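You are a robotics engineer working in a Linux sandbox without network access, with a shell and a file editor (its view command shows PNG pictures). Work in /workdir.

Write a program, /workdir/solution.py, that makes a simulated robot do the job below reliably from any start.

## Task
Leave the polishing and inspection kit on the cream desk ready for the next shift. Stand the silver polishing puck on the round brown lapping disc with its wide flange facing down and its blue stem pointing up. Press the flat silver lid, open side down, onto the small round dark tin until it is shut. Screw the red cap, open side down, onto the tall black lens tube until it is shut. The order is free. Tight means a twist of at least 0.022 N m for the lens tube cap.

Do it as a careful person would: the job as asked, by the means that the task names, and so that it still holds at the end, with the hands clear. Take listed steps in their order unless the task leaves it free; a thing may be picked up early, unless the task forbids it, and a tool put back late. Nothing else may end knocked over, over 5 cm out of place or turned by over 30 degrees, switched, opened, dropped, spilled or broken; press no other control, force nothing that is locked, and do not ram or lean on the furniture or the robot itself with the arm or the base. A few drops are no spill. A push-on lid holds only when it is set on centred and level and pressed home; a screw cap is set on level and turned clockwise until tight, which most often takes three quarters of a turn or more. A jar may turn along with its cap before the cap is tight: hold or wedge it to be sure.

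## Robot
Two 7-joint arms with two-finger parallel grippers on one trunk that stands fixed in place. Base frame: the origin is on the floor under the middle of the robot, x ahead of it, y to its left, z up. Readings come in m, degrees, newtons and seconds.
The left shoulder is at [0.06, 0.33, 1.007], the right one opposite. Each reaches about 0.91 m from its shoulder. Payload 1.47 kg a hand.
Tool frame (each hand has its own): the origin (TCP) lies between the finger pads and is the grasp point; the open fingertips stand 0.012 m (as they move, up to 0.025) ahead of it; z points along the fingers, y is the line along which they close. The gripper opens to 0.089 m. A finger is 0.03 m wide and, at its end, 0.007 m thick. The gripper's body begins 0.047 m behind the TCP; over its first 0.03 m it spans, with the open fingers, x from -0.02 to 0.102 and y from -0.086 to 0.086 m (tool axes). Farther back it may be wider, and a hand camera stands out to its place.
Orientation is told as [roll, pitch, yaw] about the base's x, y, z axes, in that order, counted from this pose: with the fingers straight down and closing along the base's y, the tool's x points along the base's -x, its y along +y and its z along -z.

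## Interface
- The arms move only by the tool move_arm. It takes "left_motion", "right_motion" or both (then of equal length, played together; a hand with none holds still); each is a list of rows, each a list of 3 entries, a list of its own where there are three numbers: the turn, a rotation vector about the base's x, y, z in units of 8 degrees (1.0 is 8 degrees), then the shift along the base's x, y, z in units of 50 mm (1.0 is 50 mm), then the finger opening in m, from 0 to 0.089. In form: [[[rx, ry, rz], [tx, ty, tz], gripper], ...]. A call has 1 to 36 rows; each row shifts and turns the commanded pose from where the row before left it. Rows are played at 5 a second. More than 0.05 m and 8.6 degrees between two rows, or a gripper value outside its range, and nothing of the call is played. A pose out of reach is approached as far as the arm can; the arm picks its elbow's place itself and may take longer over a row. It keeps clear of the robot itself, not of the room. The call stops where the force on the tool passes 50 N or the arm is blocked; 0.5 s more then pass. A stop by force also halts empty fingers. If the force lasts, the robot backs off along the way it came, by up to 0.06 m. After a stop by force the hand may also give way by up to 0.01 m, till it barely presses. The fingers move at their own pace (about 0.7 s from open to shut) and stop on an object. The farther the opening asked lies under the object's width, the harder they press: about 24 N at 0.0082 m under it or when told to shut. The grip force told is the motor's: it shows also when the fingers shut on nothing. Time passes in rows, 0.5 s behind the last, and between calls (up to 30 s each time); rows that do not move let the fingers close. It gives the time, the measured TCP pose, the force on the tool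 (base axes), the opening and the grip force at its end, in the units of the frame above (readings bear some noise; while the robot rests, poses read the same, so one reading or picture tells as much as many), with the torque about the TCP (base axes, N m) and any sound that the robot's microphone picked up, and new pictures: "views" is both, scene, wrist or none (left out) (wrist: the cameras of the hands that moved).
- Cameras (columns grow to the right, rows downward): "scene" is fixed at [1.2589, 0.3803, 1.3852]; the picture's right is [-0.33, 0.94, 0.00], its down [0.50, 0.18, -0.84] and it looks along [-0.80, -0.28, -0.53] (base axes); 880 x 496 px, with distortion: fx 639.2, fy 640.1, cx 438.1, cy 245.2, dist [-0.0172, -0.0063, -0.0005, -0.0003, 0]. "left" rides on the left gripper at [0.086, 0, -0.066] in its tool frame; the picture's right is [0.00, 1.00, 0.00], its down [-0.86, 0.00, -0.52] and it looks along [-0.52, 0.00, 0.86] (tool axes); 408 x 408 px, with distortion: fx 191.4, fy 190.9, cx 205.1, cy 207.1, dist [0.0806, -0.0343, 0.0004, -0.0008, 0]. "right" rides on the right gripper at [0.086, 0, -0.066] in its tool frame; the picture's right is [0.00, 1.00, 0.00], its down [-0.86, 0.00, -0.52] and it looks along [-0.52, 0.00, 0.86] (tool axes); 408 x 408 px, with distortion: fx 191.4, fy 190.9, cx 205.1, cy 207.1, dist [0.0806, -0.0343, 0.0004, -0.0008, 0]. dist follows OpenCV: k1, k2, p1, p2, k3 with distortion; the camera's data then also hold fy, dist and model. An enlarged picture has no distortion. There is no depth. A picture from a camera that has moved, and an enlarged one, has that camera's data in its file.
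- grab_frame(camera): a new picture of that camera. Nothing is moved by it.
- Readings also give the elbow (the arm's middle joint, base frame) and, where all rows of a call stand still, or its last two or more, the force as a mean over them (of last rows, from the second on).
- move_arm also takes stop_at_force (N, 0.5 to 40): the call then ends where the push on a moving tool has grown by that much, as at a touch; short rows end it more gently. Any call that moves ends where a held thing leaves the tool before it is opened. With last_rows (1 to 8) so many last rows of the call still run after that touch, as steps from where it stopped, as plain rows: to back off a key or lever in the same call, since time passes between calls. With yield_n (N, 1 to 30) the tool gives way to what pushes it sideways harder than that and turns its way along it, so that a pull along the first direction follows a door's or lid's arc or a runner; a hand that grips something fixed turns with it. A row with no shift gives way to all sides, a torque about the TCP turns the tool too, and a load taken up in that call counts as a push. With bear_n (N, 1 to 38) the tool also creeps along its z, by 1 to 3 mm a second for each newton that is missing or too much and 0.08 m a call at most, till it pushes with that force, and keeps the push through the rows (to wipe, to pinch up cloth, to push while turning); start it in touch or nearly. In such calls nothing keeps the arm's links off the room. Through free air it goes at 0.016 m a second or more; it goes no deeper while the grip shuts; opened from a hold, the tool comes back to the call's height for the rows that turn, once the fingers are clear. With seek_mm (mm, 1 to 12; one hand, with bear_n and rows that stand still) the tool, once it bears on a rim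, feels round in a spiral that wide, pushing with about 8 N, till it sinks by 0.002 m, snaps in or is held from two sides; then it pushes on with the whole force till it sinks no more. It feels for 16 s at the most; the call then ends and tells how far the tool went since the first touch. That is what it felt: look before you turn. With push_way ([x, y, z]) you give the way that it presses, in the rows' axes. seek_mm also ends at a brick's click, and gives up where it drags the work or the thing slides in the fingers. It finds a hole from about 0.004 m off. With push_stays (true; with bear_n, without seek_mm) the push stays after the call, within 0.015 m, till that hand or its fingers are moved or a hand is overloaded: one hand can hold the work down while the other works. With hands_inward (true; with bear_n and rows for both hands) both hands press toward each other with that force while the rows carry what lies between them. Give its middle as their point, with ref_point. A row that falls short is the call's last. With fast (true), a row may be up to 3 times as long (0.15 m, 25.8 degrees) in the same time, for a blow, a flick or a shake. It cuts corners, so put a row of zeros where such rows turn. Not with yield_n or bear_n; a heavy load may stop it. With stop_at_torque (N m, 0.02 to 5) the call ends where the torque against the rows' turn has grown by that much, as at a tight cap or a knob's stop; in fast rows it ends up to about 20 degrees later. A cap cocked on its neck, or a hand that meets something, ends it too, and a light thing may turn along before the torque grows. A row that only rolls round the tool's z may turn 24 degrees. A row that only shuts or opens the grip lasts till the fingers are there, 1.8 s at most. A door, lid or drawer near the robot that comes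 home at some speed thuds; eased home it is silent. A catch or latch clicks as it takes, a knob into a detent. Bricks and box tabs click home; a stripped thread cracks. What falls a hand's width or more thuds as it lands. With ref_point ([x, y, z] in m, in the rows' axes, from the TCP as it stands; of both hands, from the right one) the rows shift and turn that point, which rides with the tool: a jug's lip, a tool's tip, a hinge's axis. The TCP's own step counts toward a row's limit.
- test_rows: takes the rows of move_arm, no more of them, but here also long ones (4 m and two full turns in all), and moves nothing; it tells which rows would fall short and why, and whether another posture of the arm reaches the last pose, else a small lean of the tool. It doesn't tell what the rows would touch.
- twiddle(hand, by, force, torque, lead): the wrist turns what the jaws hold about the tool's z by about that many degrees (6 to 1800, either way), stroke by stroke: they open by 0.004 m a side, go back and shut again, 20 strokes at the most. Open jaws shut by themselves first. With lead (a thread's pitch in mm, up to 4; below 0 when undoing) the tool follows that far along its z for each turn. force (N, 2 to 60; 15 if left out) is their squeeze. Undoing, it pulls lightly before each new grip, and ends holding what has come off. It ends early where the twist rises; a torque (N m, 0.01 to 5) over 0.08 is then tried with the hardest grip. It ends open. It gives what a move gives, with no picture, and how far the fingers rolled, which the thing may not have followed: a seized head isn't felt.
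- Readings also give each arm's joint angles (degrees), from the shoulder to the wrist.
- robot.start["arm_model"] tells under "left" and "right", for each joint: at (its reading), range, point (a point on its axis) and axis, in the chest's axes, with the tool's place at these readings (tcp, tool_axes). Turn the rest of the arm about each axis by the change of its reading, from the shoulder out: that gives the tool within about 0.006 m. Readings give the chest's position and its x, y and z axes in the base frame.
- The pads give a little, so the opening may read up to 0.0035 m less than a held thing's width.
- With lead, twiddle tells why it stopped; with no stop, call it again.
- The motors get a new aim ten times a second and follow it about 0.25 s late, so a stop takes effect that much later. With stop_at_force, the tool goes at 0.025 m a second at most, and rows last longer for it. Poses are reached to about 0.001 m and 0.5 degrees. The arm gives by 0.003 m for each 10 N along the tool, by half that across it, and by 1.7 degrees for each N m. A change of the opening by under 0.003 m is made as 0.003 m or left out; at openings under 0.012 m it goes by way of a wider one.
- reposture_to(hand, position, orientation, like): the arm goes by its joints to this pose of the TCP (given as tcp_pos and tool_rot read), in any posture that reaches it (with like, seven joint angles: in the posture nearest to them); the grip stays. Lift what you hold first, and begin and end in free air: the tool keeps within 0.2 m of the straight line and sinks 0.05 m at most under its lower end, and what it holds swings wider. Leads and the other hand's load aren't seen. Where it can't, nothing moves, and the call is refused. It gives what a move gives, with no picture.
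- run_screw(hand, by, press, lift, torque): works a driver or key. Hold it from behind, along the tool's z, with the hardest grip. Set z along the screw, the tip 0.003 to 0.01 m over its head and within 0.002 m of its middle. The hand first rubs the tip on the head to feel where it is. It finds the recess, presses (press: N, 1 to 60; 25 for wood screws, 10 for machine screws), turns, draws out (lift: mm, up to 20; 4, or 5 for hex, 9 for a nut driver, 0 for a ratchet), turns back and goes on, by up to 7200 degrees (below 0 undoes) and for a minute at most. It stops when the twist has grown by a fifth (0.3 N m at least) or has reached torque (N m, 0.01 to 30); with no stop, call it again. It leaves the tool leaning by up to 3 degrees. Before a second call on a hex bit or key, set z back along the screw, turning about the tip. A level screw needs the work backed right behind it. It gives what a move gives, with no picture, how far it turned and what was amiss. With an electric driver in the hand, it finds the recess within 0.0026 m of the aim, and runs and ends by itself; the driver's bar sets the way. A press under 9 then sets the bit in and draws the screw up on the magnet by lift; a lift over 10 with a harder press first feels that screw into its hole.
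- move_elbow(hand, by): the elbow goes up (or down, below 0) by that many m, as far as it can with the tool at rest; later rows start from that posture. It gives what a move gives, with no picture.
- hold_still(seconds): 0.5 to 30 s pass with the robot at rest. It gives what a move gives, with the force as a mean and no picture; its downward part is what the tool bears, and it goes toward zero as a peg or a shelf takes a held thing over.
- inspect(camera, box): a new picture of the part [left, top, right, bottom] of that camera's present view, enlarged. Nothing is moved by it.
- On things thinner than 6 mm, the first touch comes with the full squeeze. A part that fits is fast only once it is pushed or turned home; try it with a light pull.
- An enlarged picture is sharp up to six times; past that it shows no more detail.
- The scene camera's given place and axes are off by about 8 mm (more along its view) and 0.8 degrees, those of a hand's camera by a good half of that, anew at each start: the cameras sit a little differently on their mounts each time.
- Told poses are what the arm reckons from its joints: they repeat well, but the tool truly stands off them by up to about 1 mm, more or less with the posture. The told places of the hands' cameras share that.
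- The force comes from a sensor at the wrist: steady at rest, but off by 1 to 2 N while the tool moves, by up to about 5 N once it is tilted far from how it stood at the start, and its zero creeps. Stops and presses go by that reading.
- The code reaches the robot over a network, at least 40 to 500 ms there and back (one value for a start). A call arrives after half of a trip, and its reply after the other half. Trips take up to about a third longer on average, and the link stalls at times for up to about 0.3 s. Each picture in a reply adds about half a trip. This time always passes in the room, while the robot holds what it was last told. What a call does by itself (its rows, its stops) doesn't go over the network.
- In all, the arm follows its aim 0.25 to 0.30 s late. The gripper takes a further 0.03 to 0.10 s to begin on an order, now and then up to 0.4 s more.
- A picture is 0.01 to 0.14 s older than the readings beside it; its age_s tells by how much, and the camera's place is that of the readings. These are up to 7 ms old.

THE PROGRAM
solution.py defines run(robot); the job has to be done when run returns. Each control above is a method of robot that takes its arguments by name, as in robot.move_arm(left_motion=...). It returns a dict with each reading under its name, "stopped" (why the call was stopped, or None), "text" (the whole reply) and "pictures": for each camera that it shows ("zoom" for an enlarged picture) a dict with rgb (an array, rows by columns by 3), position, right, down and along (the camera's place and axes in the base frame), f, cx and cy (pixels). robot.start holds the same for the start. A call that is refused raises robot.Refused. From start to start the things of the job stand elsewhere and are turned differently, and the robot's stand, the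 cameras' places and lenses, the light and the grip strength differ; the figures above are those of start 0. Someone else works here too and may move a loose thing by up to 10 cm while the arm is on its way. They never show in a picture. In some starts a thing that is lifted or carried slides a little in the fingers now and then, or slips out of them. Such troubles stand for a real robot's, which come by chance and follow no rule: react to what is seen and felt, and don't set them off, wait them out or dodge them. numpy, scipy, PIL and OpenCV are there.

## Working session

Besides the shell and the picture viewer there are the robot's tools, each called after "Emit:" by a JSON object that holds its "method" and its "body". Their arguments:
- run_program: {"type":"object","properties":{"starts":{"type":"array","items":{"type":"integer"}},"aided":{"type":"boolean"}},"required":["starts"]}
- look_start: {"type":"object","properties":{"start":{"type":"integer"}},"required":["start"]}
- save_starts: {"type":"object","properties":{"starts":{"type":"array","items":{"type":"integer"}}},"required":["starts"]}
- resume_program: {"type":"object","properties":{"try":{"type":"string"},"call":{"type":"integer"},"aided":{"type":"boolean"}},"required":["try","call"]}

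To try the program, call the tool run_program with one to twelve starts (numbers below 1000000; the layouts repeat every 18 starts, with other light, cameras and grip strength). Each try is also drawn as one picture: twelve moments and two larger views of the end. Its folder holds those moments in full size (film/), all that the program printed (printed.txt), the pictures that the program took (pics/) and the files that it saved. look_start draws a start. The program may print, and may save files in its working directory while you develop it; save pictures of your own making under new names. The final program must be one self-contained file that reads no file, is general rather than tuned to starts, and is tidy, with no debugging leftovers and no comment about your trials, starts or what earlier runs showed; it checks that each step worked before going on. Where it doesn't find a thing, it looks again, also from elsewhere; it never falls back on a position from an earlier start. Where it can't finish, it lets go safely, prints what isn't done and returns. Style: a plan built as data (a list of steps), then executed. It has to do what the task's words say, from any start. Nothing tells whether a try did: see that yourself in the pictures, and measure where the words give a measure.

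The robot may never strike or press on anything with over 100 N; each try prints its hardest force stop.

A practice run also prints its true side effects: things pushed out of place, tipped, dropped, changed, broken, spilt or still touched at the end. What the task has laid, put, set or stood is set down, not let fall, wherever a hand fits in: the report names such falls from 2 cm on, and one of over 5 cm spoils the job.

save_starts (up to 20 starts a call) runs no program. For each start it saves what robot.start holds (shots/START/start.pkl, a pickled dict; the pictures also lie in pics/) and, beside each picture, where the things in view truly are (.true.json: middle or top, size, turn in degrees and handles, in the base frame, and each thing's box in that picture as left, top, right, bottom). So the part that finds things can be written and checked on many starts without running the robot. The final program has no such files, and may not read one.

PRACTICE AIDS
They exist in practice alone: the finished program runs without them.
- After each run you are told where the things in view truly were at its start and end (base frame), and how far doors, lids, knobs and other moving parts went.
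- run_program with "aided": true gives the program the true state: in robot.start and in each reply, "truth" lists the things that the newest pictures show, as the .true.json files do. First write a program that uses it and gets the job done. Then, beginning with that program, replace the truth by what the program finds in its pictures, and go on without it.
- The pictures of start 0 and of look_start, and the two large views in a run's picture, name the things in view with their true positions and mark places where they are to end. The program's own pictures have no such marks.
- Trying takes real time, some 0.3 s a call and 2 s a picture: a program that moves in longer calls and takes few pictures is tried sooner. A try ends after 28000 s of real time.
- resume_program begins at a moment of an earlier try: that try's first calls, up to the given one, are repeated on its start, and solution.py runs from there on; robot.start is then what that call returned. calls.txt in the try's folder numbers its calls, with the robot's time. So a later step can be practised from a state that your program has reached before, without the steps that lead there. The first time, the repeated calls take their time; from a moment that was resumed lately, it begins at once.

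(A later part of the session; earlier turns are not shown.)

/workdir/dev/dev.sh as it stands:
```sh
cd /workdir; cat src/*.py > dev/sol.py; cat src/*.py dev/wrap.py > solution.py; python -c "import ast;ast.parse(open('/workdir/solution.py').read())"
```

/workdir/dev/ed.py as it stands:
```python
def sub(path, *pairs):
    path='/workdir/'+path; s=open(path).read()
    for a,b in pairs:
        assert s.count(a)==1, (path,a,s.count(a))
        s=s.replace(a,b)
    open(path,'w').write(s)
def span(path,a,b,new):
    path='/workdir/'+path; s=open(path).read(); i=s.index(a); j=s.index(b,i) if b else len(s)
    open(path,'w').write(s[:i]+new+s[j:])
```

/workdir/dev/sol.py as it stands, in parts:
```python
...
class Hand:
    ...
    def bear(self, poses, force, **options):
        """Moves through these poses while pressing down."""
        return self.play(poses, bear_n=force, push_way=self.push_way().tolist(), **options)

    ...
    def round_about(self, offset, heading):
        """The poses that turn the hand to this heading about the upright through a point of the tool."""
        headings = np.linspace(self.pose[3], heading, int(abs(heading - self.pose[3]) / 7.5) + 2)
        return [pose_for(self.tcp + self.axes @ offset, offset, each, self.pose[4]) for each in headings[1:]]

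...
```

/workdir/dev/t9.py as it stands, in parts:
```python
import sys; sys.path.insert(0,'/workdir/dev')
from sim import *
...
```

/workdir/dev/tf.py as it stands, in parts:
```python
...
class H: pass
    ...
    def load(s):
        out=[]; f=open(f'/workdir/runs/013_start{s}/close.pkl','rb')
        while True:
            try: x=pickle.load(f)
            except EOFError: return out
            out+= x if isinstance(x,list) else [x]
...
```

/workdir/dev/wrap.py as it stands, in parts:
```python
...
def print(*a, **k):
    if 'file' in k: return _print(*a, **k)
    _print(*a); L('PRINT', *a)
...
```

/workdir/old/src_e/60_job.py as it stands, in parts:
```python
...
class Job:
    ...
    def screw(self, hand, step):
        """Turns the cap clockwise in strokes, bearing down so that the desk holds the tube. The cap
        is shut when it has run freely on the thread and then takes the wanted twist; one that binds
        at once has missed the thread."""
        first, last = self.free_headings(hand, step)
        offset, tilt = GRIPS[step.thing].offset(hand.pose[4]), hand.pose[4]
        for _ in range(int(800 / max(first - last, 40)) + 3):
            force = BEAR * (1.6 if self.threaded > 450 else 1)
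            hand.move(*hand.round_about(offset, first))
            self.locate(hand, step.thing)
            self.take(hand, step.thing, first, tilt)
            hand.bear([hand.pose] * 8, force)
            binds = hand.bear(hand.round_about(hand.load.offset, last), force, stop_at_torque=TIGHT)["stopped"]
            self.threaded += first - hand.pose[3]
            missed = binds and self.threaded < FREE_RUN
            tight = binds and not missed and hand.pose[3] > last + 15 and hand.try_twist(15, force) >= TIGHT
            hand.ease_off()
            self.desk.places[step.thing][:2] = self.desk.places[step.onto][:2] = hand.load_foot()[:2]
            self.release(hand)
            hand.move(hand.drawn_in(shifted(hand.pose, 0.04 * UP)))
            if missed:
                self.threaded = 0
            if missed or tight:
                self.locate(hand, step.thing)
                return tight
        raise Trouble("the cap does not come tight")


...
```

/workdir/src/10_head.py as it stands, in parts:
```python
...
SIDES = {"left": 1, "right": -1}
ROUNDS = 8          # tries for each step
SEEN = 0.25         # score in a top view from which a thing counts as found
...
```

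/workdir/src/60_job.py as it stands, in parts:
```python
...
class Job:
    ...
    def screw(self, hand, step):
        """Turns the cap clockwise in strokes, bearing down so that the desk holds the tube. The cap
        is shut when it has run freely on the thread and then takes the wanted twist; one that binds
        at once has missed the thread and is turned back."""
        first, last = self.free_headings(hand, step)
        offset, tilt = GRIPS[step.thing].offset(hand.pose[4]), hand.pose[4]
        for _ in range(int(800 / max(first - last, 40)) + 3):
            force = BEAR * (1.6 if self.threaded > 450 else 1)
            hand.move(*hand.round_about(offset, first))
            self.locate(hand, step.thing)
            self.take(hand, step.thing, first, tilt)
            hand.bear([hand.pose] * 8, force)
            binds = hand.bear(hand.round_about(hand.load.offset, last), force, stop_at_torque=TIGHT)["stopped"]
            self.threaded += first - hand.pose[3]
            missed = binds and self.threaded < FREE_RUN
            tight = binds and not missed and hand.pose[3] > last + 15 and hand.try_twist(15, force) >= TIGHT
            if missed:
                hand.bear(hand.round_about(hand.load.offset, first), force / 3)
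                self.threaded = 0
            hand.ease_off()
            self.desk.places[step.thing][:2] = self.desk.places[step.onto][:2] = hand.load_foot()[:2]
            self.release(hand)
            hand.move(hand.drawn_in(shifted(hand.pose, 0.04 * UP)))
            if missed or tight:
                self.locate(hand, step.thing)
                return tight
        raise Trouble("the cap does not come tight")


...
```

```bash
cd /workdir; grep -B4 "slipped out" runs/032_start86/log.txt | sed 's/ j3\/7 [-0-9]* / /' | cut -c1-250; echo; for r in runs/01[6-9]_* runs/02[0-4]_* runs/031_*; do n=$(grep -c "slipped out" $r/log.txt); [ $n -gt 0 ] && echo -n "${r#runs/}:$(grep "slipped out" $r/log.txt | sed 's/.*: the \([a-z]*\) slipped.*/\1/' | tr '\n' ,) "; done
```

```text
406 681s l grip<take<perform 2 [592.1 394.9 790.3] [0.2 -0.2 -123.0] F [0.3 -0.2 -0.4] Tz 0.0 g 15.5 27.8 51 
   ROUTE puck +0 detour (2)
   HELD puck [8.3 -12.0 -45.2] tilt 0
407 685s l move<go<hover 34 [577.5 394.5 835.3] [-0.1 0.2 -123.0] F [0.5 0.0 -0.3] Tz 0.0 g 0.0 51 row 4: held thing left tool
PRINT trouble while trying to stand the puck on the lapping disc: the puck slipped out of the fingers
--
452 757s l grip<take<perform 2 [593.3 395.0 790.3] [-0.1 -0.2 -142.6] F [0.3 0.0 -0.3] Tz 0.0 g 15.9 27.6 31 
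   ROUTE puck +0 detour (1)
   HELD puck [29.9 -21.8 -45.1] tilt 0
453 760s l move<go<hover 34 [504.2 395.2 835.2] [-0.1 -0.1 -142.6] F [-0.1 -0.3 -0.3] Tz 0.0 g 0.0 29 row 9: held thing left tool
PRINT trouble while trying to stand the puck on the lapping disc: the puck slipped out of the fingers
--
553 919s l grip<take<perform 2 [633.3 239.1 789.6] [0.1 -0.2 91.0] F [0.2 0.1 -0.3] Tz 0.0 g 15.5 28.9 -77 
   ROUTE puck +50  (0)
   HELD puck [0.6 0.7 -77.1] tilt 0
554 921s l move<go<hover 18 [633.4 238.9 866.5] [0.1 -0.2 91.0] F [-0.3 0.1 -0.1] Tz -0.01 g 0.0 -78 row 5: held thing left tool
PRINT trouble while trying to stand the puck on the lapping disc: the puck slipped out of the fingers
--
599 994s l grip<take<perform 2 [634.4 237.7 790.2] [-0.1 -0.1 70.8] F [0.5 0.0 0.2] Tz 0.0 g 15.9 28.2 -97 
   ROUTE puck +20  (0)
   HELD puck [-2.9 -0.5 -62.0] tilt 0
600 995s l move<go<hover 19 [634.6 237.3 852.0] [0.0 -0.1 70.8] F [-0.3 0.4 -0.5] Tz 0.0 g 0.0 -97 row 4: held thing left tool
PRINT trouble while trying to stand the puck on the lapping disc: the puck slipped out of the fingers

019_start20:puck,cap, 019_start22:cap, 020_start42:puck,puck, 020_start47:puck, 024_start56:puck, 024_start57:puck, 024_start61:lid, 024_start66:cap, 024_start70:cap,cap,cap, 031_start81:cap,puck,cap, 031_start86:puck, 
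```

```bash
cd /workdir; for r in runs/01[6-9]_* runs/02[0-9]_* runs/031_*; do grep -B3 "slipped out" $r/log.txt | grep "left tool\|left the tool\|HELD" | sed 's/ j3\/7 [-0-9]* [-0-9]* / /; s/ F .* g / g /; s/^[0-9]* [0-9]*s //; s/held thing left tool//; s/ \[[-0-9. ]*\] \[[-0-9. ]*\]//' | tr '\n' ' ' | sed "s|^ *HELD|${r#runs/} HELD|; s/   */ /g"; grep -q "slipped out" $r/log.txt && echo; done | cut -c1-330
```

```text
019_start20 HELD puck [36.2 -8.3 -45.8] tilt 0 HELD cap [-8.6 -0.6 54.1] tilt 1 
019_start22 HELD cap [-63.8 7.5 -18.8] tilt 88 
020_start42 HELD puck [42.5 9.9 -45.3] tilt 0 HELD puck [31.0 8.1 -43.9] tilt 0 
020_start47 HELD puck [-25.7 -12.9 -46.4] tilt 0 
024_start56 HELD puck [18.9 -34.3 -44.9] tilt 0 r move<go<hover 17 g 0.0 row 13: 
024_start57 HELD puck [40.0 -1.9 -43.8] tilt 0 l move<go<hover 14 g 0.0 row 9: 
024_start61 HELD lid [1.7 2.9 -46.3] tilt 0 l move<go<hover 10 g 0.0 row 9: 
024_start66 HELD cap [1.7 0.6 -85.0] tilt 0 r move<go<hover 14 g 0.0 row 5: 
024_start70 HELD cap [10.1 -25.6 -123.8] tilt 0 r move<go<hover 15 g 0.0 row 9: heard: thud HELD cap [6.7 -30.6 -122.9] tilt 180 r move<go<hover 20 g 0.0 row 17: heard: thud HELD cap [-0.1 -0.3 -71.5] tilt 180 r move<go<hover 17 g 0.0 row 5: 
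028_start56 HELD lid [40.5 2.7 -18.4] tilt 0 r move<go<hover 5 g 28.8 row 5: HELD puck [3.4 -17.4 -65.5] tilt 0 r move<go<hover 16 g 0.0 row 5: 
028_start72 HELD puck [46.7 19.9 -42.9] tilt 8 l move<go<hover 13 g 0.0 row 12: 
029_start74 HELD puck [51.8 -12.9 -31.1] tilt 0 l move<go<hover 14 g 0.0 row 5: 
029_start86 HELD puck [-12.9 36.7 -31.4] tilt 0 l move<go<hover 13 g 0.0 row 6: HELD puck [-10.8 35.0 -31.5] tilt 0 l move<go<hover 13 g 0.0 row 5: 
031_start81 HELD cap [34.0 3.3 -22.9] tilt 1 r move<go<hover 6 g 0.0 row 5: HELD puck [4.1 -20.5 -46.2] tilt 0 l move<go<hover 10 g 0.0 row 5: HELD cap [-2.3 1.0 -48.9] tilt 0 r move<locate<set_on 2 g 0.0 row 2: 
031_start86 HELD puck [-12.4 23.2 -45.2] tilt 0 l move<go<hover 14 g 0.0 row 5: grep: runs/025_start70/log.txt: No such file or directory
grep: runs/025_start70/log.txt: No such file or directory
grep: runs/026_start70/log.txt: No such file or directory
grep: runs/026_start70/log.txt: No such file or directory
grep: runs/027_start70/log.txt: No such file or directory
grep: runs/027_start70/log.txt: No such file or directory
```

```bash
cd /workdir; python - <<'E'
import sys; sys.path.insert(0,'/workdir/dev')
from ed import *
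sub('src/60_job.py',('''            if missed:
                hand.bear(hand.round_about(hand.load.offset, first), force / 3)
                self.threaded = 0
''',''),('''            if missed or tight:''','''            if missed:
                self.threaded = 0
            if missed or tight:'''),('''has missed the thread and is turned back."""''','''has missed the thread."""'''))
sub('src/10_head.py',('ROUNDS = 8          #','ROUNDS = 12         #'))
E
sh dev/dev.sh; grep -A6 "cap slipped" runs/019_start22/log.txt | grep "TRUTH\|HELD" | head -5; grep -A12 "cap slipped" runs/019_start20/log.txt | grep "TRUTH\|HELD" | head; grep "PRINT" runs/019_start2[02]/log.txt | cut -c1-150
```

```text
   TRUTH tube [0.526, -0.272, 0.766] [0.475, -0.22, 0.744] tilt 51
   TRUTH cap [0.573, -0.241, 0.768] [0.503, -0.185, 0.78] tilt 51
   TRUTH tube [0.475, -0.22, 0.744] [0.37, -0.146, 0.016] tilt 89
runs/019_start20/log.txt:PRINT done: press the lid onto the tin
runs/019_start20/log.txt:PRINT trouble while trying to screw the cap onto the lens tube: no clear way was found
runs/019_start20/log.txt:PRINT trouble while trying to stand the puck on the lapping disc: no clear way was found
runs/019_start20/log.txt:PRINT trouble while trying to screw the cap onto the lens tube: the cap is not where it was expected
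runs/019_start20/log.txt:PRINT trouble while clearing the right hand: the right arm was stopped: stopped in row 16 (right hand): the force on the tool
runs/019_start20/log.txt:PRINT trouble while clearing the right hand: the right arm was stopped: stopped in row 3 (right hand): the force on the tool 
runs/019_start20/log.txt:PRINT trouble while clearing the right hand: the right arm was stopped: stopped in row 3 (right hand): the force on the tool 
runs/019_start20/log.txt:PRINT trouble while clearing the right hand: the right arm was stopped: stopped in row 3 (right hand): the force on the tool 
runs/019_start20/log.txt:PRINT trouble while clearing the right hand: the right arm was stopped: stopped in row 3 (right hand): the force on the tool 
runs/019_start20/log.txt:PRINT trouble while clearing the right hand: the right arm was stopped: stopped in row 3 (right hand): the force on the tool 
runs/019_start20/log.txt:PRINT trouble while trying to stand the puck on the lapping disc: the puck slipped out of the fingers
runs/019_start20/log.txt:PRINT trouble while clearing the right hand: there is no room to put the cap down
runs/019_start20/log.txt:PRINT trouble while clearing the right hand: there is no room to put the cap down
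runs/019_start20/log.txt:PRINT trouble while clearing the right hand: there is no room to put the cap down
runs/019_start20/log.txt:PRINT trouble while trying to screw the cap onto the lens tube: the cap is not where it was expected
runs/019_start20/log.txt:PRINT trouble while clearing the right hand: there is no room to put the cap down
runs/019_start20/log.txt:PRINT trouble while clearing the right hand: there is no room to put the cap down
runs/019_start20/log.txt:PRINT trouble while clearing the right hand: there is no room to put the cap down
runs/019_start20/log.txt:PRINT trouble while trying to stand the puck on the lapping disc: the cap slipped out of the fingers
runs/019_start20/log.txt:PRINT trouble while trying to screw the cap onto the lens tube: the cap was not found
runs/019_start20/log.txt:PRINT done: stand the puck on the lapping disc
runs/019_start20/log.txt:PRINT trouble while trying to screw the cap onto the lens tube: the cap was not found
runs/019_start20/log.txt:PRINT trouble while trying to screw the cap onto the lens tube: the tube was not found
runs/019_start20/log.txt:PRINT trouble while trying to screw the cap onto the lens tube: the cap was not found
runs/019_start20/log.txt:PRINT trouble while trying to screw the cap onto the lens tube: the cap was not found
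runs/019_start20/log.txt:PRINT not done: screw the cap onto the lens tube
runs/019_start22/log.txt:PRINT trouble while trying to press the lid onto the tin: the lid is not where it was expected
runs/019_start22/log.txt:PRINT trouble while trying to screw the cap onto the lens tube: the tube is not where it was expected
runs/019_start22/log.txt:PRINT trouble while clearing the right hand: the right arm was stopped: stopped in row 2 (right hand): the force on the tool 
runs/019_start22/log.txt:PRINT trouble while clearing the right hand: the right arm was stopped: stopped in row 3 (right hand): the force on the tool 
runs/019_start22/log.txt:PRINT trouble while clearing the right hand: the right arm was stopped: stopped in row 3 (right hand): the force on the tool 
runs/019_start22/log.txt:PRINT trouble while clearing the right hand: the right arm was stopped: stopped in row 28 (right hand): the held thing left t
runs/019_start22/log.txt:PRINT trouble while clearing the right hand: the right arm was stopped: stopped in row 3 (right hand): the held thing left th
runs/019_start22/log.txt:PRINT trouble while clearing the right hand: the cap slipped out of the fingers
runs/019_start22/log.txt:PRINT trouble while trying to stand the puck on the lapping disc: the fingers did not close on the puck
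runs/019_start22/log.txt:PRINT done: press the lid onto the tin
runs/019_start22/log.txt:PRINT trouble while trying to screw the cap onto the lens tube: the cap is not where it was expected
runs/019_start22/log.txt:PRINT done: stand the puck on the lapping disc
runs/019_start22/log.txt:PRINT trouble while trying to screw the cap onto the lens tube: the tube was not found
runs/019_start22/log.txt:PRINT trouble while trying to screw the cap onto the lens tube: the tube was not found
runs/019_start22/log.txt:PRINT trouble while trying to screw the cap onto the lens tube: the tube was not found
runs/019_start22/log.txt:PRINT trouble while trying to screw the cap onto the lens tube: the tube was not found
runs/019_start22/log.txt:PRINT trouble while trying to screw the cap onto the lens tube: the tube was not found
runs/019_start22/log.txt:PRINT trouble while trying to screw the cap onto the lens tube: the tube was not found
runs/019_start22/log.txt:PRINT not done: screw the cap onto the lens tube
```

Emit:
{"method": "run_program", "body": {"starts": [90,91,92,93,94,95,96,97,98,99,100,101]}}

```text
start 90: the program ran to its end; ended at 558 s after 291 calls; force stops 0; side effects: none; picture: runs/033_start90/film.png
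truly, at the start (base frame, m): polishing puck middle [0.727, 0.172, 0.771], turned 160.0 degrees; lapping disc middle [0.556, 0.165, 0.752], turned 98.0 degrees; gel tin middle [0.657, 0.057, 0.758], turned -41.0 degrees; extra long lens tube middle [0.599, -0.352, 0.8], turned -142.0 degrees; lens tube cap middle [0.515, -0.35, 0.756], turned -90.0 degrees; gel tin lid middle [0.525, -0.17, 0.752], turned -90.0 degrees; mounted lens middle [0.6, 0.503, 0.756], turned -90.0 degrees; stereo microscope power button middle [0.633, 0.433, 0.778], slid to -0.0 (shut 0.0, open 0.002); spare lamp supply current dial middle [0.444, 0.863, 0.848], turned to 0.0 degrees (shut 0.0, open 180.0); microscope head middle [0.762, 0.363, 1.02], slid to 0.0238 (shut 0.0, open 0.024); microscope zoom knob middle [0.786, 0.41, 1.01], turned to 0.0 degrees (shut 0.0, open 120.0); spare amplifier middle [0.62, 0.89, 1.03], turned -108.0 degrees; lens case middle [0.6, -0.441, 0.761], turned -90.0 degrees
truly, at the end (base frame, m): polishing puck middle [0.556, 0.165, 0.775], turned 154.0 degrees; lapping disc middle [0.556, 0.165, 0.752], turned 98.0 degrees; gel tin middle [0.658, 0.057, 0.758], turned -41.0 degrees; extra long lens tube middle [0.61, -0.352, 0.8], turned -175.0 degrees; lens tube cap middle [0.61, -0.352, 0.856], turned 94.0 degrees; parts box middle [0.617, -0.562, 0.8], turned -96.0 degrees; lens case middle [0.6, -0.441, 0.761], turned -90.0 degrees; mounted lens middle [0.6, 0.503, 0.756], turned -90.0 degrees; microscope head middle [0.762, 0.363, 1.02], slid to 0.0238 (shut 0.0, open 0.024); microscope zoom knob middle [0.786, 0.41, 1.01], turned to 0.0 degrees (shut 0.0, open 120.0)
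truly, parts that move: stereo microscope power button slides from 0 (shut) to 2 (open) mm: -0 at the start, -0 to -0 on the way, -0 at the end; spare lamp supply current dial turns from 0 (shut) to 180 (open) degrees: 0 at the start, 0 to 0 on the way, 0 at the end; microscope head slides from 0 (shut) to 24 (open) mm: 23.8 at the start, 23.8 to 23.8 on the way, 23.8 at the end; microscope zoom knob turns from 0 (shut) to 120 (open) degrees: 0 at the start, 0 to 0 on the way, 0 at the end; microscope focus knob turns from 0 (shut) to 300 (open) degrees: 297.5 at the start, 297.5 to 297.5 on the way, 297.5 at the end
done: press the lid onto the tin
done: screw the cap onto the lens tube
trouble while trying to stand the puck on the lapping disc: the puck is not where it was expected
done: stand the puck on the lapping disc

start 91: the program ran to its end; ended at 433 s after 239 calls; force stops 0; side effects: none; picture: runs/033_start91/film.png
truly, at the start (base frame, m): polishing puck middle [0.784, 0.145, 0.771], turned -16.0 degrees; lapping disc middle [0.6, 0.134, 0.752], turned 26.0 degrees; gel tin middle [0.629, -0.114, 0.758], turned -2.0 degrees; extra long lens tube middle [0.53, -0.153, 0.8], turned 148.0 degrees; lens tube cap middle [0.627, -0.35, 0.756], turned -90.0 degrees; spare lamp supply current dial middle [0.444, 0.863, 0.848], turned to 0.0 degrees (shut 0.0, open 180.0); mounted lens middle [0.6, 0.503, 0.756], turned -90.0 degrees; gel tin lid middle [0.637, -0.17, 0.752], turned -90.0 degrees; stereo microscope power button middle [0.633, 0.433, 0.778], slid to -0.0 (shut 0.0, open 0.002); spare amplifier middle [0.62, 0.89, 1.03], turned -108.0 degrees; lens case middle [0.712, -0.441, 0.761], turned -90.0 degrees;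 microscope head middle [0.762, 0.363, 1.02], slid to 0.0238 (shut 0.0, open 0.024); microscope zoom knob middle [0.786, 0.41, 1.01], turned to 0.0 degrees (shut 0.0, open 120.0)
truly, at the end (base frame, m): polishing puck middle [0.6, 0.133, 0.775], turned -21.0 degrees; lapping disc middle [0.6, 0.134, 0.752], turned 26.0 degrees; gel tin middle [0.629, -0.115, 0.758], turned -2.0 degrees; extra long lens tube middle [0.532, -0.148, 0.8], turned 113.0 degrees; mounted lens middle [0.6, 0.503, 0.756], turned -90.0 degrees; microscope head middle [0.762, 0.363, 1.02], slid to 0.0238 (shut 0.0, open 0.024); microscope zoom knob middle [0.786, 0.41, 1.01], turned to 0.0 degrees (shut 0.0, open 120.0); lens tube cap middle [0.532, -0.148, 0.856], turned -103.0 degrees; parts box middle [0.729, -0.562, 0.8], turned -96.0 degrees; lens case middle [0.712, -0.441, 0.761], turned -90.0 degrees
truly, parts that move: spare lamp supply current dial turns from 0 (shut) to 180 (open) degrees: 0 at the start, 0 to 0 on the way, 0 at the end; stereo microscope power button slides from 0 (shut) to 2 (open) mm: -0 at the start, -0 to -0 on the way, -0 at the end; microscope head slides from 0 (shut) to 24 (open) mm: 23.8 at the start, 23.8 to 23.8 on the way, 23.8 at the end; microscope zoom knob turns from 0 (shut) to 120 (open) degrees: 0 at the start, 0 to 0 on the way, 0 at the end; microscope focus knob turns from 0 (shut) to 300 (open) degrees: 297.5 at the start, 297.5 to 297.5 on the way, 297.5 at the end
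done: press the lid onto the tin
done: screw the cap onto the lens tube
done: stand the puck on the lapping disc

start 92: the program ran to its end; ended at 445 s after 218 calls; force stops 0; side effects: none; picture: runs/033_start92/film.png
truly, at the start (base frame, m): polishing puck middle [0.849, -0.042, 0.771], turned -38.0 degrees; lapping disc middle [0.702, 0.092, 0.752], turned 6.0 degrees; gel tin middle [0.652, -0.096, 0.758], turned 34.0 degrees; extra long lens tube middle [0.598, -0.381, 0.8], turned 85.0 degrees; spare lamp supply current dial middle [0.494, 0.813, 0.848], turned to 0.0 degrees (shut 0.0, open 180.0); mounted lens middle [0.65, 0.453, 0.756], turned -90.0 degrees; stereo microscope power button middle [0.683, 0.383, 0.778], slid to -0.0 (shut 0.0, open 0.002); spare amplifier middle [0.67, 0.84, 1.03], turned -108.0 degrees; microscope head middle [0.812, 0.313, 1.02], slid to 0.0238 (shut 0.0, open 0.024)
truly, at the end (base frame, m): polishing puck middle [0.702, 0.091, 0.775], turned -14.0 degrees; lapping disc middle [0.702, 0.092, 0.752], turned 6.0 degrees; gel tin middle [0.653, -0.096, 0.758], turned 34.0 degrees; extra long lens tube middle [0.597, -0.385, 0.8], turned 71.0 degrees; lens tube cap middle [0.597, -0.385, 0.856], turned -103.0 degrees; mounted lens middle [0.65, 0.453, 0.756], turned -90.0 degrees; spare lamp supply current dial middle [0.494, 0.813, 0.848], turned to 0.0 degrees (shut 0.0, open 180.0); spare amplifier middle [0.67, 0.84, 1.03], turned -108.0 degrees; microscope head middle [0.812, 0.313, 1.02], slid to 0.0238 (shut 0.0, open 0.024)
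truly, parts that move: spare lamp supply current dial turns from 0 (shut) to 180 (open) degrees: 0 at the start, 0 to 0 on the way, 0 at the end; stereo microscope power button slides from 0 (shut) to 2 (open) mm: -0 at the start, -0 to -0 on the way, -0 at the end; microscope head slides from 0 (shut) to 24 (open) mm: 23.8 at the start, 23.8 to 23.8 on the way, 23.8 at the end; microscope zoom knob turns from 0 (shut) to 120 (open) degrees: 0 at the start, 0 to 0 on the way, 0 at the end; microscope focus knob turns from 0 (shut) to 300 (open) degrees: 297.5 at the start, 297.5 to 297.5 on the way, 297.5 at the end
done: press the lid onto the tin
done: screw the cap onto the lens tube
done: stand the puck on the lapping disc

start 93: the program ran to its end; ended at 579 s after 268 calls; force stops 0; side effects: none; picture: runs/033_start93/film.png
truly, at the start (base frame, m): polishing puck middle [0.844, 0.125, 0.771], turned 77.0 degrees; lapping disc middle [0.653, 0.105, 0.752], turned -77.0 degrees; gel tin middle [0.641, -0.021, 0.758], turned 30.0 degrees; extra long lens tube middle [0.682, -0.524, 0.8], turned 70.0 degrees; lens tube cap middle [0.52, -0.4, 0.756], turned -90.0 degrees; lens case middle [0.605, -0.491, 0.761], turned -90.0 degrees; parts box middle [0.622, -0.612, 0.8], turned -96.0 degrees; mounted lens middle [0.6, 0.453, 0.756], turned -90.0 degrees; stereo microscope power button middle [0.633, 0.383, 0.778], slid to -0.0 (shut 0.0, open 0.002); spare lamp supply current dial middle [0.444, 0.813, 0.848], turned to 0.0 degrees (shut 0.0, open 180.0); gel tin lid middle [0.53, -0.22, 0.752], turned -90.0 degrees; microscope head middle [0.762, 0.313, 1.02], slid to 0.0238 (shut 0.0, open 0.024); microscope zoom knob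 middle [0.786, 0.36, 1.01], turned to 0.0 degrees (shut 0.0, open 120.0); spare amplifier middle [0.62, 0.84, 1.03], turned -108.0 degrees; spare lamp supply middle [0.62, 0.84, 0.85], turned -108.0 degrees
truly, at the end (base frame, m): polishing puck middle [0.653, 0.106, 0.775], turned 71.0 degrees; lapping disc middle [0.653, 0.105, 0.752], turned -77.0 degrees; gel tin middle [0.692, -0.019, 0.758], turned 28.0 degrees; extra long lens tube middle [0.684, -0.52, 0.8], turned 67.0 degrees; lens tube cap middle [0.684, -0.52, 0.856], turned -101.0 degrees; parts box middle [0.622, -0.612, 0.8], turned -96.0 degrees; lens case middle [0.605, -0.491, 0.761], turned -90.0 degrees; mounted lens middle [0.6, 0.453, 0.756], turned -90.0 degrees; microscope head middle [0.762, 0.313, 1.02], slid to 0.0238 (shut 0.0, open 0.024); microscope zoom knob middle [0.786, 0.36, 1.01], turned to 0.0 degrees (shut 0.0, open 120.0); spare amplifier middle [0.62, 0.84, 1.03], turned -108.0 degrees
truly, parts that move: stereo microscope power button slides from 0 (shut) to 2 (open) mm: -0 at the start, -0 to -0 on the way, -0 at the end; spare lamp supply current dial turns from 0 (shut) to 180 (open) degrees: 0 at the start, 0 to 0 on the way, 0 at the end; microscope head slides from 0 (shut) to 24 (open) mm: 23.8 at the start, 23.8 to 23.8 on the way, 23.8 at the end; microscope zoom knob turns from 0 (shut) to 120 (open) degrees: 0 at the start, 0 to 0 on the way, 0 at the end; microscope focus knob turns from 0 (shut) to 300 (open) degrees: 297.5 at the start, 297.5 to 297.5 on the way, 297.5 at the end
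trouble while trying to press the lid onto the tin: the left camera does not see the tin
done: screw the cap onto the lens tube
done: stand the puck on the lapping disc
done: press the lid onto the tin

start 94: the program ran to its end; ended at 485 s after 267 calls; force stops 0; side effects: none; picture: runs/033_start94/film.png
truly, at the start (base frame, m): polishing puck middle [0.717, 0.125, 0.771], turned -87.0 degrees; lapping disc middle [0.589, 0.081, 0.752], turned -34.0 degrees; gel tin middle [0.64, -0.051, 0.758], turned -68.0 degrees; extra long lens tube middle [0.693, -0.203, 0.8], turned -117.0 degrees; lens tube cap middle [0.57, -0.235, 0.756], turned -90.0 degrees; spare lamp supply current dial middle [0.444, 0.863, 0.848], turned to 0.0 degrees (shut 0.0, open 180.0); mounted lens middle [0.6, 0.503, 0.756], turned -90.0 degrees; gel tin lid middle [0.58, -0.055, 0.752], turned -90.0 degrees; stereo microscope power button middle [0.633, 0.433, 0.778], slid to -0.0 (shut 0.0, open 0.002); spare amplifier middle [0.62, 0.89, 1.03], turned -108.0 degrees; lens case middle [0.655, -0.326, 0.761], turned -90.0 degrees; microscope head middle [0.762, 0.363, 1.02], slid to 0.0238 (shut 0.0, open 0.024); parts box middle [0.672, -0.447, 0.8], turned -96.0 degrees
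truly, at the end (base frame, m): polishing puck middle [0.589, 0.08, 0.775], turned -50.0 degrees; lapping disc middle [0.589, 0.081, 0.752], turned -34.0 degrees; gel tin middle [0.641, -0.052, 0.758], turned -69.0 degrees; extra long lens tube middle [0.691, -0.206, 0.8], turned -127.0 degrees; mounted lens middle [0.6, 0.503, 0.756], turned -90.0 degrees; microscope head middle [0.762, 0.363, 1.02], slid to 0.0238 (shut 0.0, open 0.024); parts box middle [0.672, -0.447, 0.8], turned -96.0 degrees; microscope zoom knob middle [0.786, 0.41, 1.01], turned to 0.0 degrees (shut 0.0, open 120.0); lens case middle [0.655, -0.326, 0.761], turned -90.0 degrees
truly, parts that move: spare lamp supply current dial turns from 0 (shut) to 180 (open) degrees: 0 at the start, 0 to 0 on the way, 0 at the end; stereo microscope power button slides from 0 (shut) to 2 (open) mm: -0 at the start, -0 to -0 on the way, -0 at the end; microscope head slides from 0 (shut) to 24 (open) mm: 23.8 at the start, 23.8 to 23.8 on the way, 23.8 at the end; microscope zoom knob turns from 0 (shut) to 120 (open) degrees: 0 at the start, 0 to 0 on the way, 0 at the end
trouble while trying to press the lid onto the tin: the lid slipped out of the fingers
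done: screw the cap onto the lens tube
done: stand the puck on the lapping disc
done: press the lid onto the tin

start 95: the program ran to its end; ended at 429 s after 239 calls; force stops 0; side effects: none; picture: runs/033_start95/film.png
truly, at the start (base frame, m): polishing puck middle [0.699, 0.179, 0.771], turned 76.0 degrees; lapping disc middle [0.569, 0.187, 0.752], turned 92.0 degrees; gel tin middle [0.562, 0.07, 0.758], turned -73.0 degrees; extra long lens tube middle [0.57, -0.186, 0.8], turned -76.0 degrees; spare amplifier middle [0.62, 0.89, 1.03], turned -108.0 degrees; spare lamp supply current dial middle [0.444, 0.863, 0.848], turned to 0.0 degrees (shut 0.0, open 180.0); lens tube cap middle [0.57, -0.251, 0.756], turned -90.0 degrees; gel tin lid middle [0.58, -0.071, 0.752], turned -90.0 degrees; spare lamp supply middle [0.62, 0.89, 0.85], turned -108.0 degrees; mounted lens middle [0.6, 0.503, 0.756], turned -90.0 degrees; spare piezo box middle [0.62, 0.97, 1.15], turned -108.0 degrees; stereo microscope power button middle [0.633, 0.433, 0.778], slid to -0.0 (shut 0.0, open 0.002); lens case middle [0.655, -0.342, 0.761], turned -90.0 degrees; microscope head middle [0.762, 0.363, 1.02], slid to 0.0238 (shut 0.0, open 0.024); parts box middle [0.76, -0.051, 0.775], turned -90.0 degrees; parts box middle [0.672, -0.463, 0.8], turned -96.0 degrees
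truly, at the end (base frame, m): polishing puck middle [0.569, 0.187, 0.775], turned 74.0 degrees; lapping disc middle [0.569, 0.187, 0.752], turned 92.0 degrees; gel tin middle [0.562, 0.069, 0.758], turned -74.0 degrees; extra long lens tube middle [0.571, -0.187, 0.8], turned -94.0 degrees; mounted lens middle [0.6, 0.503, 0.756], turned -90.0 degrees; microscope head middle [0.762, 0.363, 1.02], slid to 0.0238 (shut 0.0, open 0.024); parts box middle [0.672, -0.463, 0.8], turned -96.0 degrees; microscope zoom knob middle [0.786, 0.41, 1.01], turned to 0.0 degrees (shut 0.0, open 120.0); lens tube cap middle [0.571, -0.187, 0.856], turned -31.0 degrees; lens case middle [0.655, -0.342, 0.761], turned -90.0 degrees
truly, parts that move: spare lamp supply current dial turns from 0 (shut) to 180 (open) degrees: 0 at the start, 0 to 0 on the way, 0 at the end; stereo microscope power button slides from 0 (shut) to 2 (open) mm: -0 at the start, -0 to -0 on the way, -0 at the end; microscope head slides from 0 (shut) to 24 (open) mm: 23.8 at the start, 23.8 to 23.8 on the way, 23.8 at the end; microscope zoom knob turns from 0 (shut) to 120 (open) degrees: 0 at the start, 0 to 0 on the way, 0 at the end; microscope focus knob turns from 0 (shut) to 300 (open) degrees: 297.5 at the start, 297.5 to 297.5 on the way, 297.5 at the end
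done: press the lid onto the tin
done: screw the cap onto the lens tube
done: stand the puck on the lapping disc

start 96: the program ran to its end; ended at 499 s after 270 calls; force stops 0; side effects: none; picture: runs/033_start96/film.png
truly, at the start (base frame, m): polishing puck middle [0.819, 0.143, 0.771], turned 16.0 degrees; lapping disc middle [0.584, 0.123, 0.752], turned -94.0 degrees; gel tin middle [0.555, -0.117, 0.758], turned 39.0 degrees; extra long lens tube middle [0.642, -0.356, 0.8], turned -52.0 degrees; mounted lens middle [0.6, 0.503, 0.756], turned -90.0 degrees; lens tube cap middle [0.517, -0.35, 0.756], turned -90.0 degrees; stereo microscope power button middle [0.633, 0.433, 0.778], slid to -0.0 (shut 0.0, open 0.002); gel tin lid middle [0.527, -0.17, 0.752], turned -90.0 degrees; microscope zoom knob middle [0.786, 0.41, 1.01], turned to 0.0 degrees (shut 0.0, open 120.0); spare amplifier middle [0.62, 0.89, 1.03], turned -108.0 degrees; microscope head middle [0.762, 0.363, 1.02], slid to 0.0238 (shut 0.0, open 0.024); lens case middle [0.602, -0.441, 0.761], turned -90.0 degrees; spare lamp supply middle [0.62, 0.89, 0.85], turned -108.0 degrees; parts box middle [0.707, -0.15, 0.775], turned -90.0 degrees; parts box middle [0.619, -0.562, 0.8], turned -96.0 degrees; stereo microscope middle [0.766, 0.363, 0.916], turned -90.0 degrees
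truly, at the end (base frame, m): polishing puck middle [0.584, 0.121, 0.775], turned 9.0 degrees; lapping disc middle [0.584, 0.123, 0.752], turned -94.0 degrees; gel tin middle [0.606, -0.193, 0.758], turned 39.0 degrees; extra long lens tube middle [0.644, -0.369, 0.8], turned -77.0 degrees; lens tube cap middle [0.644, -0.369, 0.856], turned -139.0 degrees; parts box middle [0.619, -0.562, 0.8], turned -96.0 degrees; lens case middle [0.602, -0.441, 0.761], turned -90.0 degrees; mounted lens middle [0.6, 0.503, 0.756], turned -90.0 degrees; microscope head middle [0.762, 0.363, 1.02], slid to 0.0238 (shut 0.0, open 0.024); microscope zoom knob middle [0.786, 0.41, 1.01], turned to 0.0 degrees (shut 0.0, open 120.0)
truly, parts that move: stereo microscope power button slides from 0 (shut) to 2 (open) mm: -0 at the start, -0 to -0 on the way, -0 at the end; microscope zoom knob turns from 0 (shut) to 120 (open) degrees: 0 at the start, 0 to 0 on the way, 0 at the end; microscope head slides from 0 (shut) to 24 (open) mm: 23.8 at the start, 23.8 to 23.8 on the way, 23.8 at the end; microscope focus knob turns from 0 (shut) to 300 (open) degrees: 297.5 at the start, 297.5 to 297.5 on the way, 297.5 at the end
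trouble while trying to press the lid onto the tin: the tin is not where it was expected
done: screw the cap onto the lens tube
done: stand the puck on the lapping disc
done: press the lid onto the tin

start 97: the program ran to its end; ended at 431 s after 241 calls; force stops 0; side effects: none; picture: runs/033_start97/film.png
truly, at the start (base frame, m): polishing puck middle [0.553, 0.066, 0.771], turned -107.0 degrees; lapping disc middle [0.68, 0.154, 0.752], turned 154.0 degrees; gel tin middle [0.646, -0.031, 0.758], turned -56.0 degrees; extra long lens tube middle [0.542, -0.047, 0.8], turned 70.0 degrees; lens tube cap middle [0.57, -0.27, 0.756], turned -90.0 degrees; gel tin lid middle [0.58, -0.09, 0.752], turned -90.0 degrees; microscope head middle [0.762, 0.363, 1.02], slid to 0.0238 (shut 0.0, open 0.024); lens case middle [0.655, -0.361, 0.761], turned -90.0 degrees; parts box middle [0.672, -0.481, 0.8], turned -96.0 degrees; stereo microscope power button middle [0.633, 0.433, 0.778], slid to -0.0 (shut 0.0, open 0.002); parts box middle [0.76, -0.07, 0.775], turned -90.0 degrees
truly, at the end (base frame, m): polishing puck middle [0.681, 0.154, 0.775], turned -95.0 degrees; lapping disc middle [0.68, 0.154, 0.752], turned 154.0 degrees; gel tin middle [0.646, -0.032, 0.758], turned -56.0 degrees; extra long lens tube middle [0.545, -0.048, 0.8], turned 36.0 degrees; mounted lens middle [0.6, 0.503, 0.756], turned -90.0 degrees; microscope head middle [0.762, 0.363, 1.02], slid to 0.0238 (shut 0.0, open 0.024); parts box middle [0.672, -0.481, 0.8], turned -96.0 degrees; microscope zoom knob middle [0.786, 0.41, 1.01], turned to 0.0 degrees (shut 0.0, open 120.0); lens case middle [0.655, -0.361, 0.761], turned -90.0 degrees
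truly, parts that move: microscope head slides from 0 (shut) to 24 (open) mm: 23.8 at the start, 23.8 to 23.8 on the way, 23.8 at the end; stereo microscope power button slides from 0 (shut) to 2 (open) mm: -0 at the start, -0 to -0 on the way, -0 at the end; microscope zoom knob turns from 0 (shut) to 120 (open) degrees: 0 at the start, 0 to 0 on the way, 0 at the end; microscope focus knob turns from 0 (shut) to 300 (open) degrees: 297.5 at the start, 297.5 to 297.5 on the way, 297.5 at the end
done: press the lid onto the tin
done: screw the cap onto the lens tube
done: stand the puck on the lapping disc

start 98: the program ran to its end; ended at 492 s after 283 calls; force stops 0; side effects: none; picture: runs/033_start98/film.png
truly, at the start (base frame, m): polishing puck middle [0.781, 0.188, 0.771], turned 65.0 degrees; lapping disc middle [0.655, 0.137, 0.752], turned 109.0 degrees; gel tin middle [0.679, -0.192, 0.758], turned 111.0 degrees; extra long lens tube middle [0.563, -0.364, 0.8], turned -42.0 degrees; mounted lens middle [0.6, 0.503, 0.756], turned -90.0 degrees; parts box middle [0.672, -0.464, 0.8], turned -96.0 degrees; lens tube cap middle [0.57, -0.252, 0.756], turned -90.0 degrees; stereo microscope power button middle [0.633, 0.433, 0.778], slid to -0.0 (shut 0.0, open 0.002); lens case middle [0.655, -0.343, 0.761], turned -90.0 degrees; microscope head middle [0.762, 0.363, 1.02], slid to 0.0238 (shut 0.0, open 0.024); spare amplifier middle [0.62, 0.89, 1.03], turned -108.0 degrees
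truly, at the end (base frame, m): polishing puck middle [0.656, 0.137, 0.775], turned 18.0 degrees; lapping disc middle [0.655, 0.137, 0.752], turned 109.0 degrees; gel tin middle [0.681, -0.193, 0.758], turned 112.0 degrees; extra long lens tube middle [0.572, -0.36, 0.8], turned -94.0 degrees; lens tube cap middle [0.572, -0.36, 0.856], turned 147.0 degrees; mounted lens middle [0.6, 0.503, 0.756], turned -90.0 degrees; microscope head middle [0.762, 0.363, 1.02], slid to 0.0238 (shut 0.0, open 0.024); parts box middle [0.672, -0.464, 0.8], turned -96.0 degrees; microscope zoom knob middle [0.786, 0.41, 1.01], turned to 0.0 degrees (shut 0.0, open 120.0); lens case middle [0.655, -0.343, 0.761], turned -90.0 degrees
truly, parts that move: stereo microscope power button slides from 0 (shut) to 2 (open) mm: -0 at the start, -0 to -0 on the way, -0 at the end; microscope head slides from 0 (shut) to 24 (open) mm: 23.8 at the start, 23.8 to 23.8 on the way, 23.8 at the end; microscope zoom knob turns from 0 (shut) to 120 (open) degrees: 0 at the start, 0 to 0 on the way, 0 at the end; microscope focus knob turns from 0 (shut) to 300 (open) degrees: 297.5 at the start, 297.5 to 297.5 on the way, 297.5 at the end
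done: press the lid onto the tin
done: screw the cap onto the lens tube
trouble while trying to stand the puck on the lapping disc: the puck is not where it was expected
done: stand the puck on the lapping disc

start 99: the program ran to its end; ended at 473 s after 245 calls; force stops 0; side effects: none; picture: runs/033_start99/film.png
truly, at the start (base frame, m): polishing puck middle [0.618, 0.178, 0.771], turned -87.0 degrees; lapping disc middle [0.547, 0.27, 0.752], turned -84.0 degrees; gel tin middle [0.583, 0.118, 0.758], turned 99.0 degrees; extra long lens tube middle [0.63, -0.147, 0.8], turned -19.0 degrees; lens tube cap middle [0.57, -0.313, 0.756], turned -90.0 degrees; gel tin lid middle [0.58, -0.133, 0.752], turned -90.0 degrees; lens case middle [0.655, -0.403, 0.761], turned -90.0 degrees; parts box middle [0.76, -0.113, 0.775], turned -90.0 degrees; parts box middle [0.672, -0.524, 0.8], turned -96.0 degrees; hex driver middle [0.868, -0.426, 0.761], turned -95.0 degrees; tied patch cord middle [0.918, -0.177, 0.755], turned -90.0 degrees; microscope head middle [0.762, 0.363, 1.02], slid to 0.0238 (shut 0.0, open 0.024); microscope zoom knob middle [0.786, 0.41, 1.01], turned to 0.0 degrees (shut 0.0, open 120.0); stereo microscope power button middle [0.633, 0.433, 0.778], slid to -0.0 (shut 0.0, open 0.002)
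truly, at the end (base frame, m): polishing puck middle [0.548, 0.27, 0.775], turned 1.0 degrees; lapping disc middle [0.547, 0.27, 0.752], turned -84.0 degrees; gel tin middle [0.58, 0.115, 0.758], turned 99.0 degrees; extra long lens tube middle [0.633, -0.148, 0.8], turned -35.0 degrees; mounted lens middle [0.6, 0.503, 0.756], turned -90.0 degrees; microscope head middle [0.762, 0.363, 1.02], slid to 0.0238 (shut 0.0, open 0.024); parts box middle [0.672, -0.524, 0.8], turned -96.0 degrees; microscope zoom knob middle [0.786, 0.41, 1.01], turned to 0.0 degrees (shut 0.0, open 120.0); lens case middle [0.655, -0.403, 0.761], turned -90.0 degrees
truly, parts that move: microscope head slides from 0 (shut) to 24 (open) mm: 23.8 at the start, 23.8 to 23.8 on the way, 23.8 at the end; microscope zoom knob turns from 0 (shut) to 120 (open) degrees: 0 at the start, 0 to 0 on the way, 0 at the end; stereo microscope power button slides from 0 (shut) to 2 (open) mm: -0 at the start, -0 to -0 on the way, -0 at the end; microscope focus knob turns from 0 (shut) to 300 (open) degrees: 297.5 at the start, 297.5 to 297.5 on the way, 297.5 at the end
done: press the lid onto the tin
done: screw the cap onto the lens tube
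done: stand the puck on the lapping disc

start 100: the program ran to its end; ended at 440 s after 211 calls; force stops 0; side effects: none; picture: runs/033_start100/film.png
truly, at the start (base frame, m): polishing puck middle [0.748, 0.187, 0.771], turned -175.0 degrees; lapping disc middle [0.593, 0.055, 0.752], turned 16.0 degrees; gel tin middle [0.713, -0.176, 0.758], turned 174.0 degrees; extra long lens tube middle [0.563, -0.401, 0.8], turned 78.0 degrees; mounted lens middle [0.6, 0.503, 0.756], turned -90.0 degrees; stereo microscope power button middle [0.633, 0.433, 0.778], slid to -0.0 (shut 0.0, open 0.002); microscope head middle [0.762, 0.363, 1.02], slid to 0.0238 (shut 0.0, open 0.024); lens tube cap middle [0.641, -0.35, 0.756], turned -90.0 degrees; microscope zoom knob middle [0.786, 0.41, 1.01], turned to 0.0 degrees (shut 0.0, open 120.0); spare amplifier middle [0.62, 0.89, 1.03], turned -108.0 degrees; gel tin lid middle [0.651, -0.17, 0.752], turned -90.0 degrees; lens case middle [0.726, -0.441, 0.761], turned -90.0 degrees
truly, at the end (base frame, m): polishing puck middle [0.594, 0.054, 0.775], turned -171.0 degrees; lapping disc middle [0.593, 0.055, 0.752], turned 16.0 degrees; gel tin middle [0.714, -0.176, 0.758], turned 174.0 degrees; extra long lens tube middle [0.566, -0.404, 0.8], turned 69.0 degrees; lens tube cap middle [0.566, -0.404, 0.856], turned -102.0 degrees; mounted lens middle [0.6, 0.503, 0.756], turned -90.0 degrees; microscope head middle [0.762, 0.363, 1.02], slid to 0.0238 (shut 0.0, open 0.024); microscope zoom knob middle [0.786, 0.41, 1.01], turned to 0.0 degrees (shut 0.0, open 120.0); parts box middle [0.743, -0.562, 0.8], turned -96.0 degrees
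truly, parts that move: stereo microscope power button slides from 0 (shut) to 2 (open) mm: -0 at the start, -0 to -0 on the way, -0 at the end; microscope head slides from 0 (shut) to 24 (open) mm: 23.8 at the start, 23.8 to 23.8 on the way, 23.8 at the end; microscope zoom knob turns from 0 (shut) to 120 (open) degrees: 0 at the start, 0 to 0 on the way, 0 at the end; microscope focus knob turns from 0 (shut) to 300 (open) degrees: 297.5 at the start, 297.5 to 297.5 on the way, 297.5 at the end
done: press the lid onto the tin
done: screw the cap onto the lens tube
done: stand the puck on the lapping disc

start 101: the program ran to its end; ended at 463 s after 210 calls; force stops 0; side effects: none; picture: runs/033_start101/film.png
truly, at the start (base frame, m): polishing puck middle [0.653, 0.17, 0.771], turned -6.0 degrees; lapping disc middle [0.788, 0.181, 0.752], turned 12.0 degrees; gel tin middle [0.6, 0.001, 0.758], turned -29.0 degrees; extra long lens tube middle [0.52, -0.156, 0.8], turned -99.0 degrees; lens tube cap middle [0.626, -0.35, 0.756], turned -90.0 degrees; gel tin lid middle [0.636, -0.17, 0.752], turned -90.0 degrees; microscope head middle [0.762, 0.363, 1.02], slid to 0.0238 (shut 0.0, open 0.024); stereo microscope power button middle [0.633, 0.433, 0.778], slid to -0.0 (shut 0.0, open 0.002); microscope zoom knob middle [0.786, 0.41, 1.01], turned to 0.0 degrees (shut 0.0, open 120.0); lens case middle [0.711, -0.441, 0.761], turned -90.0 degrees
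truly, at the end (base frame, m): polishing puck middle [0.789, 0.18, 0.775], turned -3.0 degrees; lapping disc middle [0.788, 0.181, 0.752], turned 12.0 degrees; gel tin middle [0.6, 0.002, 0.758], turned -29.0 degrees; extra long lens tube middle [0.519, -0.157, 0.8], turned -106.0 degrees; mounted lens middle [0.6, 0.503, 0.756], turned -90.0 degrees; microscope head middle [0.762, 0.363, 1.02], slid to 0.0238 (shut 0.0, open 0.024); microscope zoom knob middle [0.786, 0.41, 1.01], turned to 0.0 degrees (shut 0.0, open 120.0); lens tube cap middle [0.519, -0.157, 0.856], turned -75.0 degrees; parts box middle [0.728, -0.562, 0.8], turned -96.0 degrees; lens case middle [0.711, -0.441, 0.761], turned -90.0 degrees
truly, parts that move: microscope head slides from 0 (shut) to 24 (open) mm: 23.8 at the start, 23.8 to 23.8 on the way, 23.8 at the end; stereo microscope power button slides from 0 (shut) to 2 (open) mm: -0 at the start, -0 to -0 on the way, -0 at the end; microscope zoom knob turns from 0 (shut) to 120 (open) degrees: 0 at the start, 0 to 0 on the way, 0 at the end; microscope focus knob turns from 0 (shut) to 300 (open) degrees: 297.5 at the start, 297.5 to 297.5 on the way, 297.5 at the end
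done: press the lid onto the tin
done: screw the cap onto the lens tube
done: stand the puck on the lapping disc
```

```bash
cd /workdir; for r in runs/033_*; do echo "$r snap:$(grep -c 'heard: .*snap' $r/log.txt) $(grep 'try_twist' $r/log.txt | sed 's/.*Tz \([-0-9.]*\).*/\1/' | tr '\n' ' ') strokes: $(grep ' bear<screw' $r/log.txt | grep -c 0.035) minsup $(grep FIT $r/log.txt | sed 's/.*sup //' | sort -n | head -3 | tr '\n' ' ')"; done; ls runs/033_start97/film; python -c "
from PIL import Image
print(Image.open('runs/033_start97/film.png').size)"
```

```text
runs/033_start100 snap:1 -0.02 0.05  strokes: 3 minsup 0.82 0.83 0.85 
runs/033_start101 snap:1 -0.03 0.02  strokes: 3 minsup 0.84 0.84 0.88 
runs/033_start90 snap:1 0.0 0.03 0.02 0.06  strokes: 5 minsup 0.05 0.07 0.85 
runs/033_start91 snap:1 -0.01 0.05  strokes: 3 minsup 0.79 0.82 0.83 
runs/033_start92 snap:1 -0.01 0.07  strokes: 3 minsup 0.62 0.73 0.80 
runs/033_start93 snap:1 -0.01 0.03  strokes: 3 minsup 0.10 0.70 0.75 
runs/033_start94 snap:1 -0.01 0.07  strokes: 3 minsup 0.86 0.90 0.90 
runs/033_start95 snap:1 -0.01 0.05  strokes: 3 minsup 0.85 0.86 0.87 
runs/033_start96 snap:1 0.0 0.05  strokes: 3 minsup 0.00 0.02 0.85 
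runs/033_start97 snap:1 0.04 0.07 0.02 0.1  strokes: 4 minsup 0.77 0.82 0.85 
runs/033_start98 snap:1 0.01 0.01 0.0 0.03 0.0 0.06  strokes: 5 minsup 0.00 0.00 0.82 
runs/033_start99 snap:1 -0.01 0.06  strokes: 3 minsup 0.83 0.86 0.87 
00_0s.png
01_21s.png
02_40s.png
03_87s.png
04_108s.png
05_129s.png
06_155s.png
07_214s.png
08_253s.png
09_317s.png
10_372s.png
11_431s.png
(1280, 1000)
```

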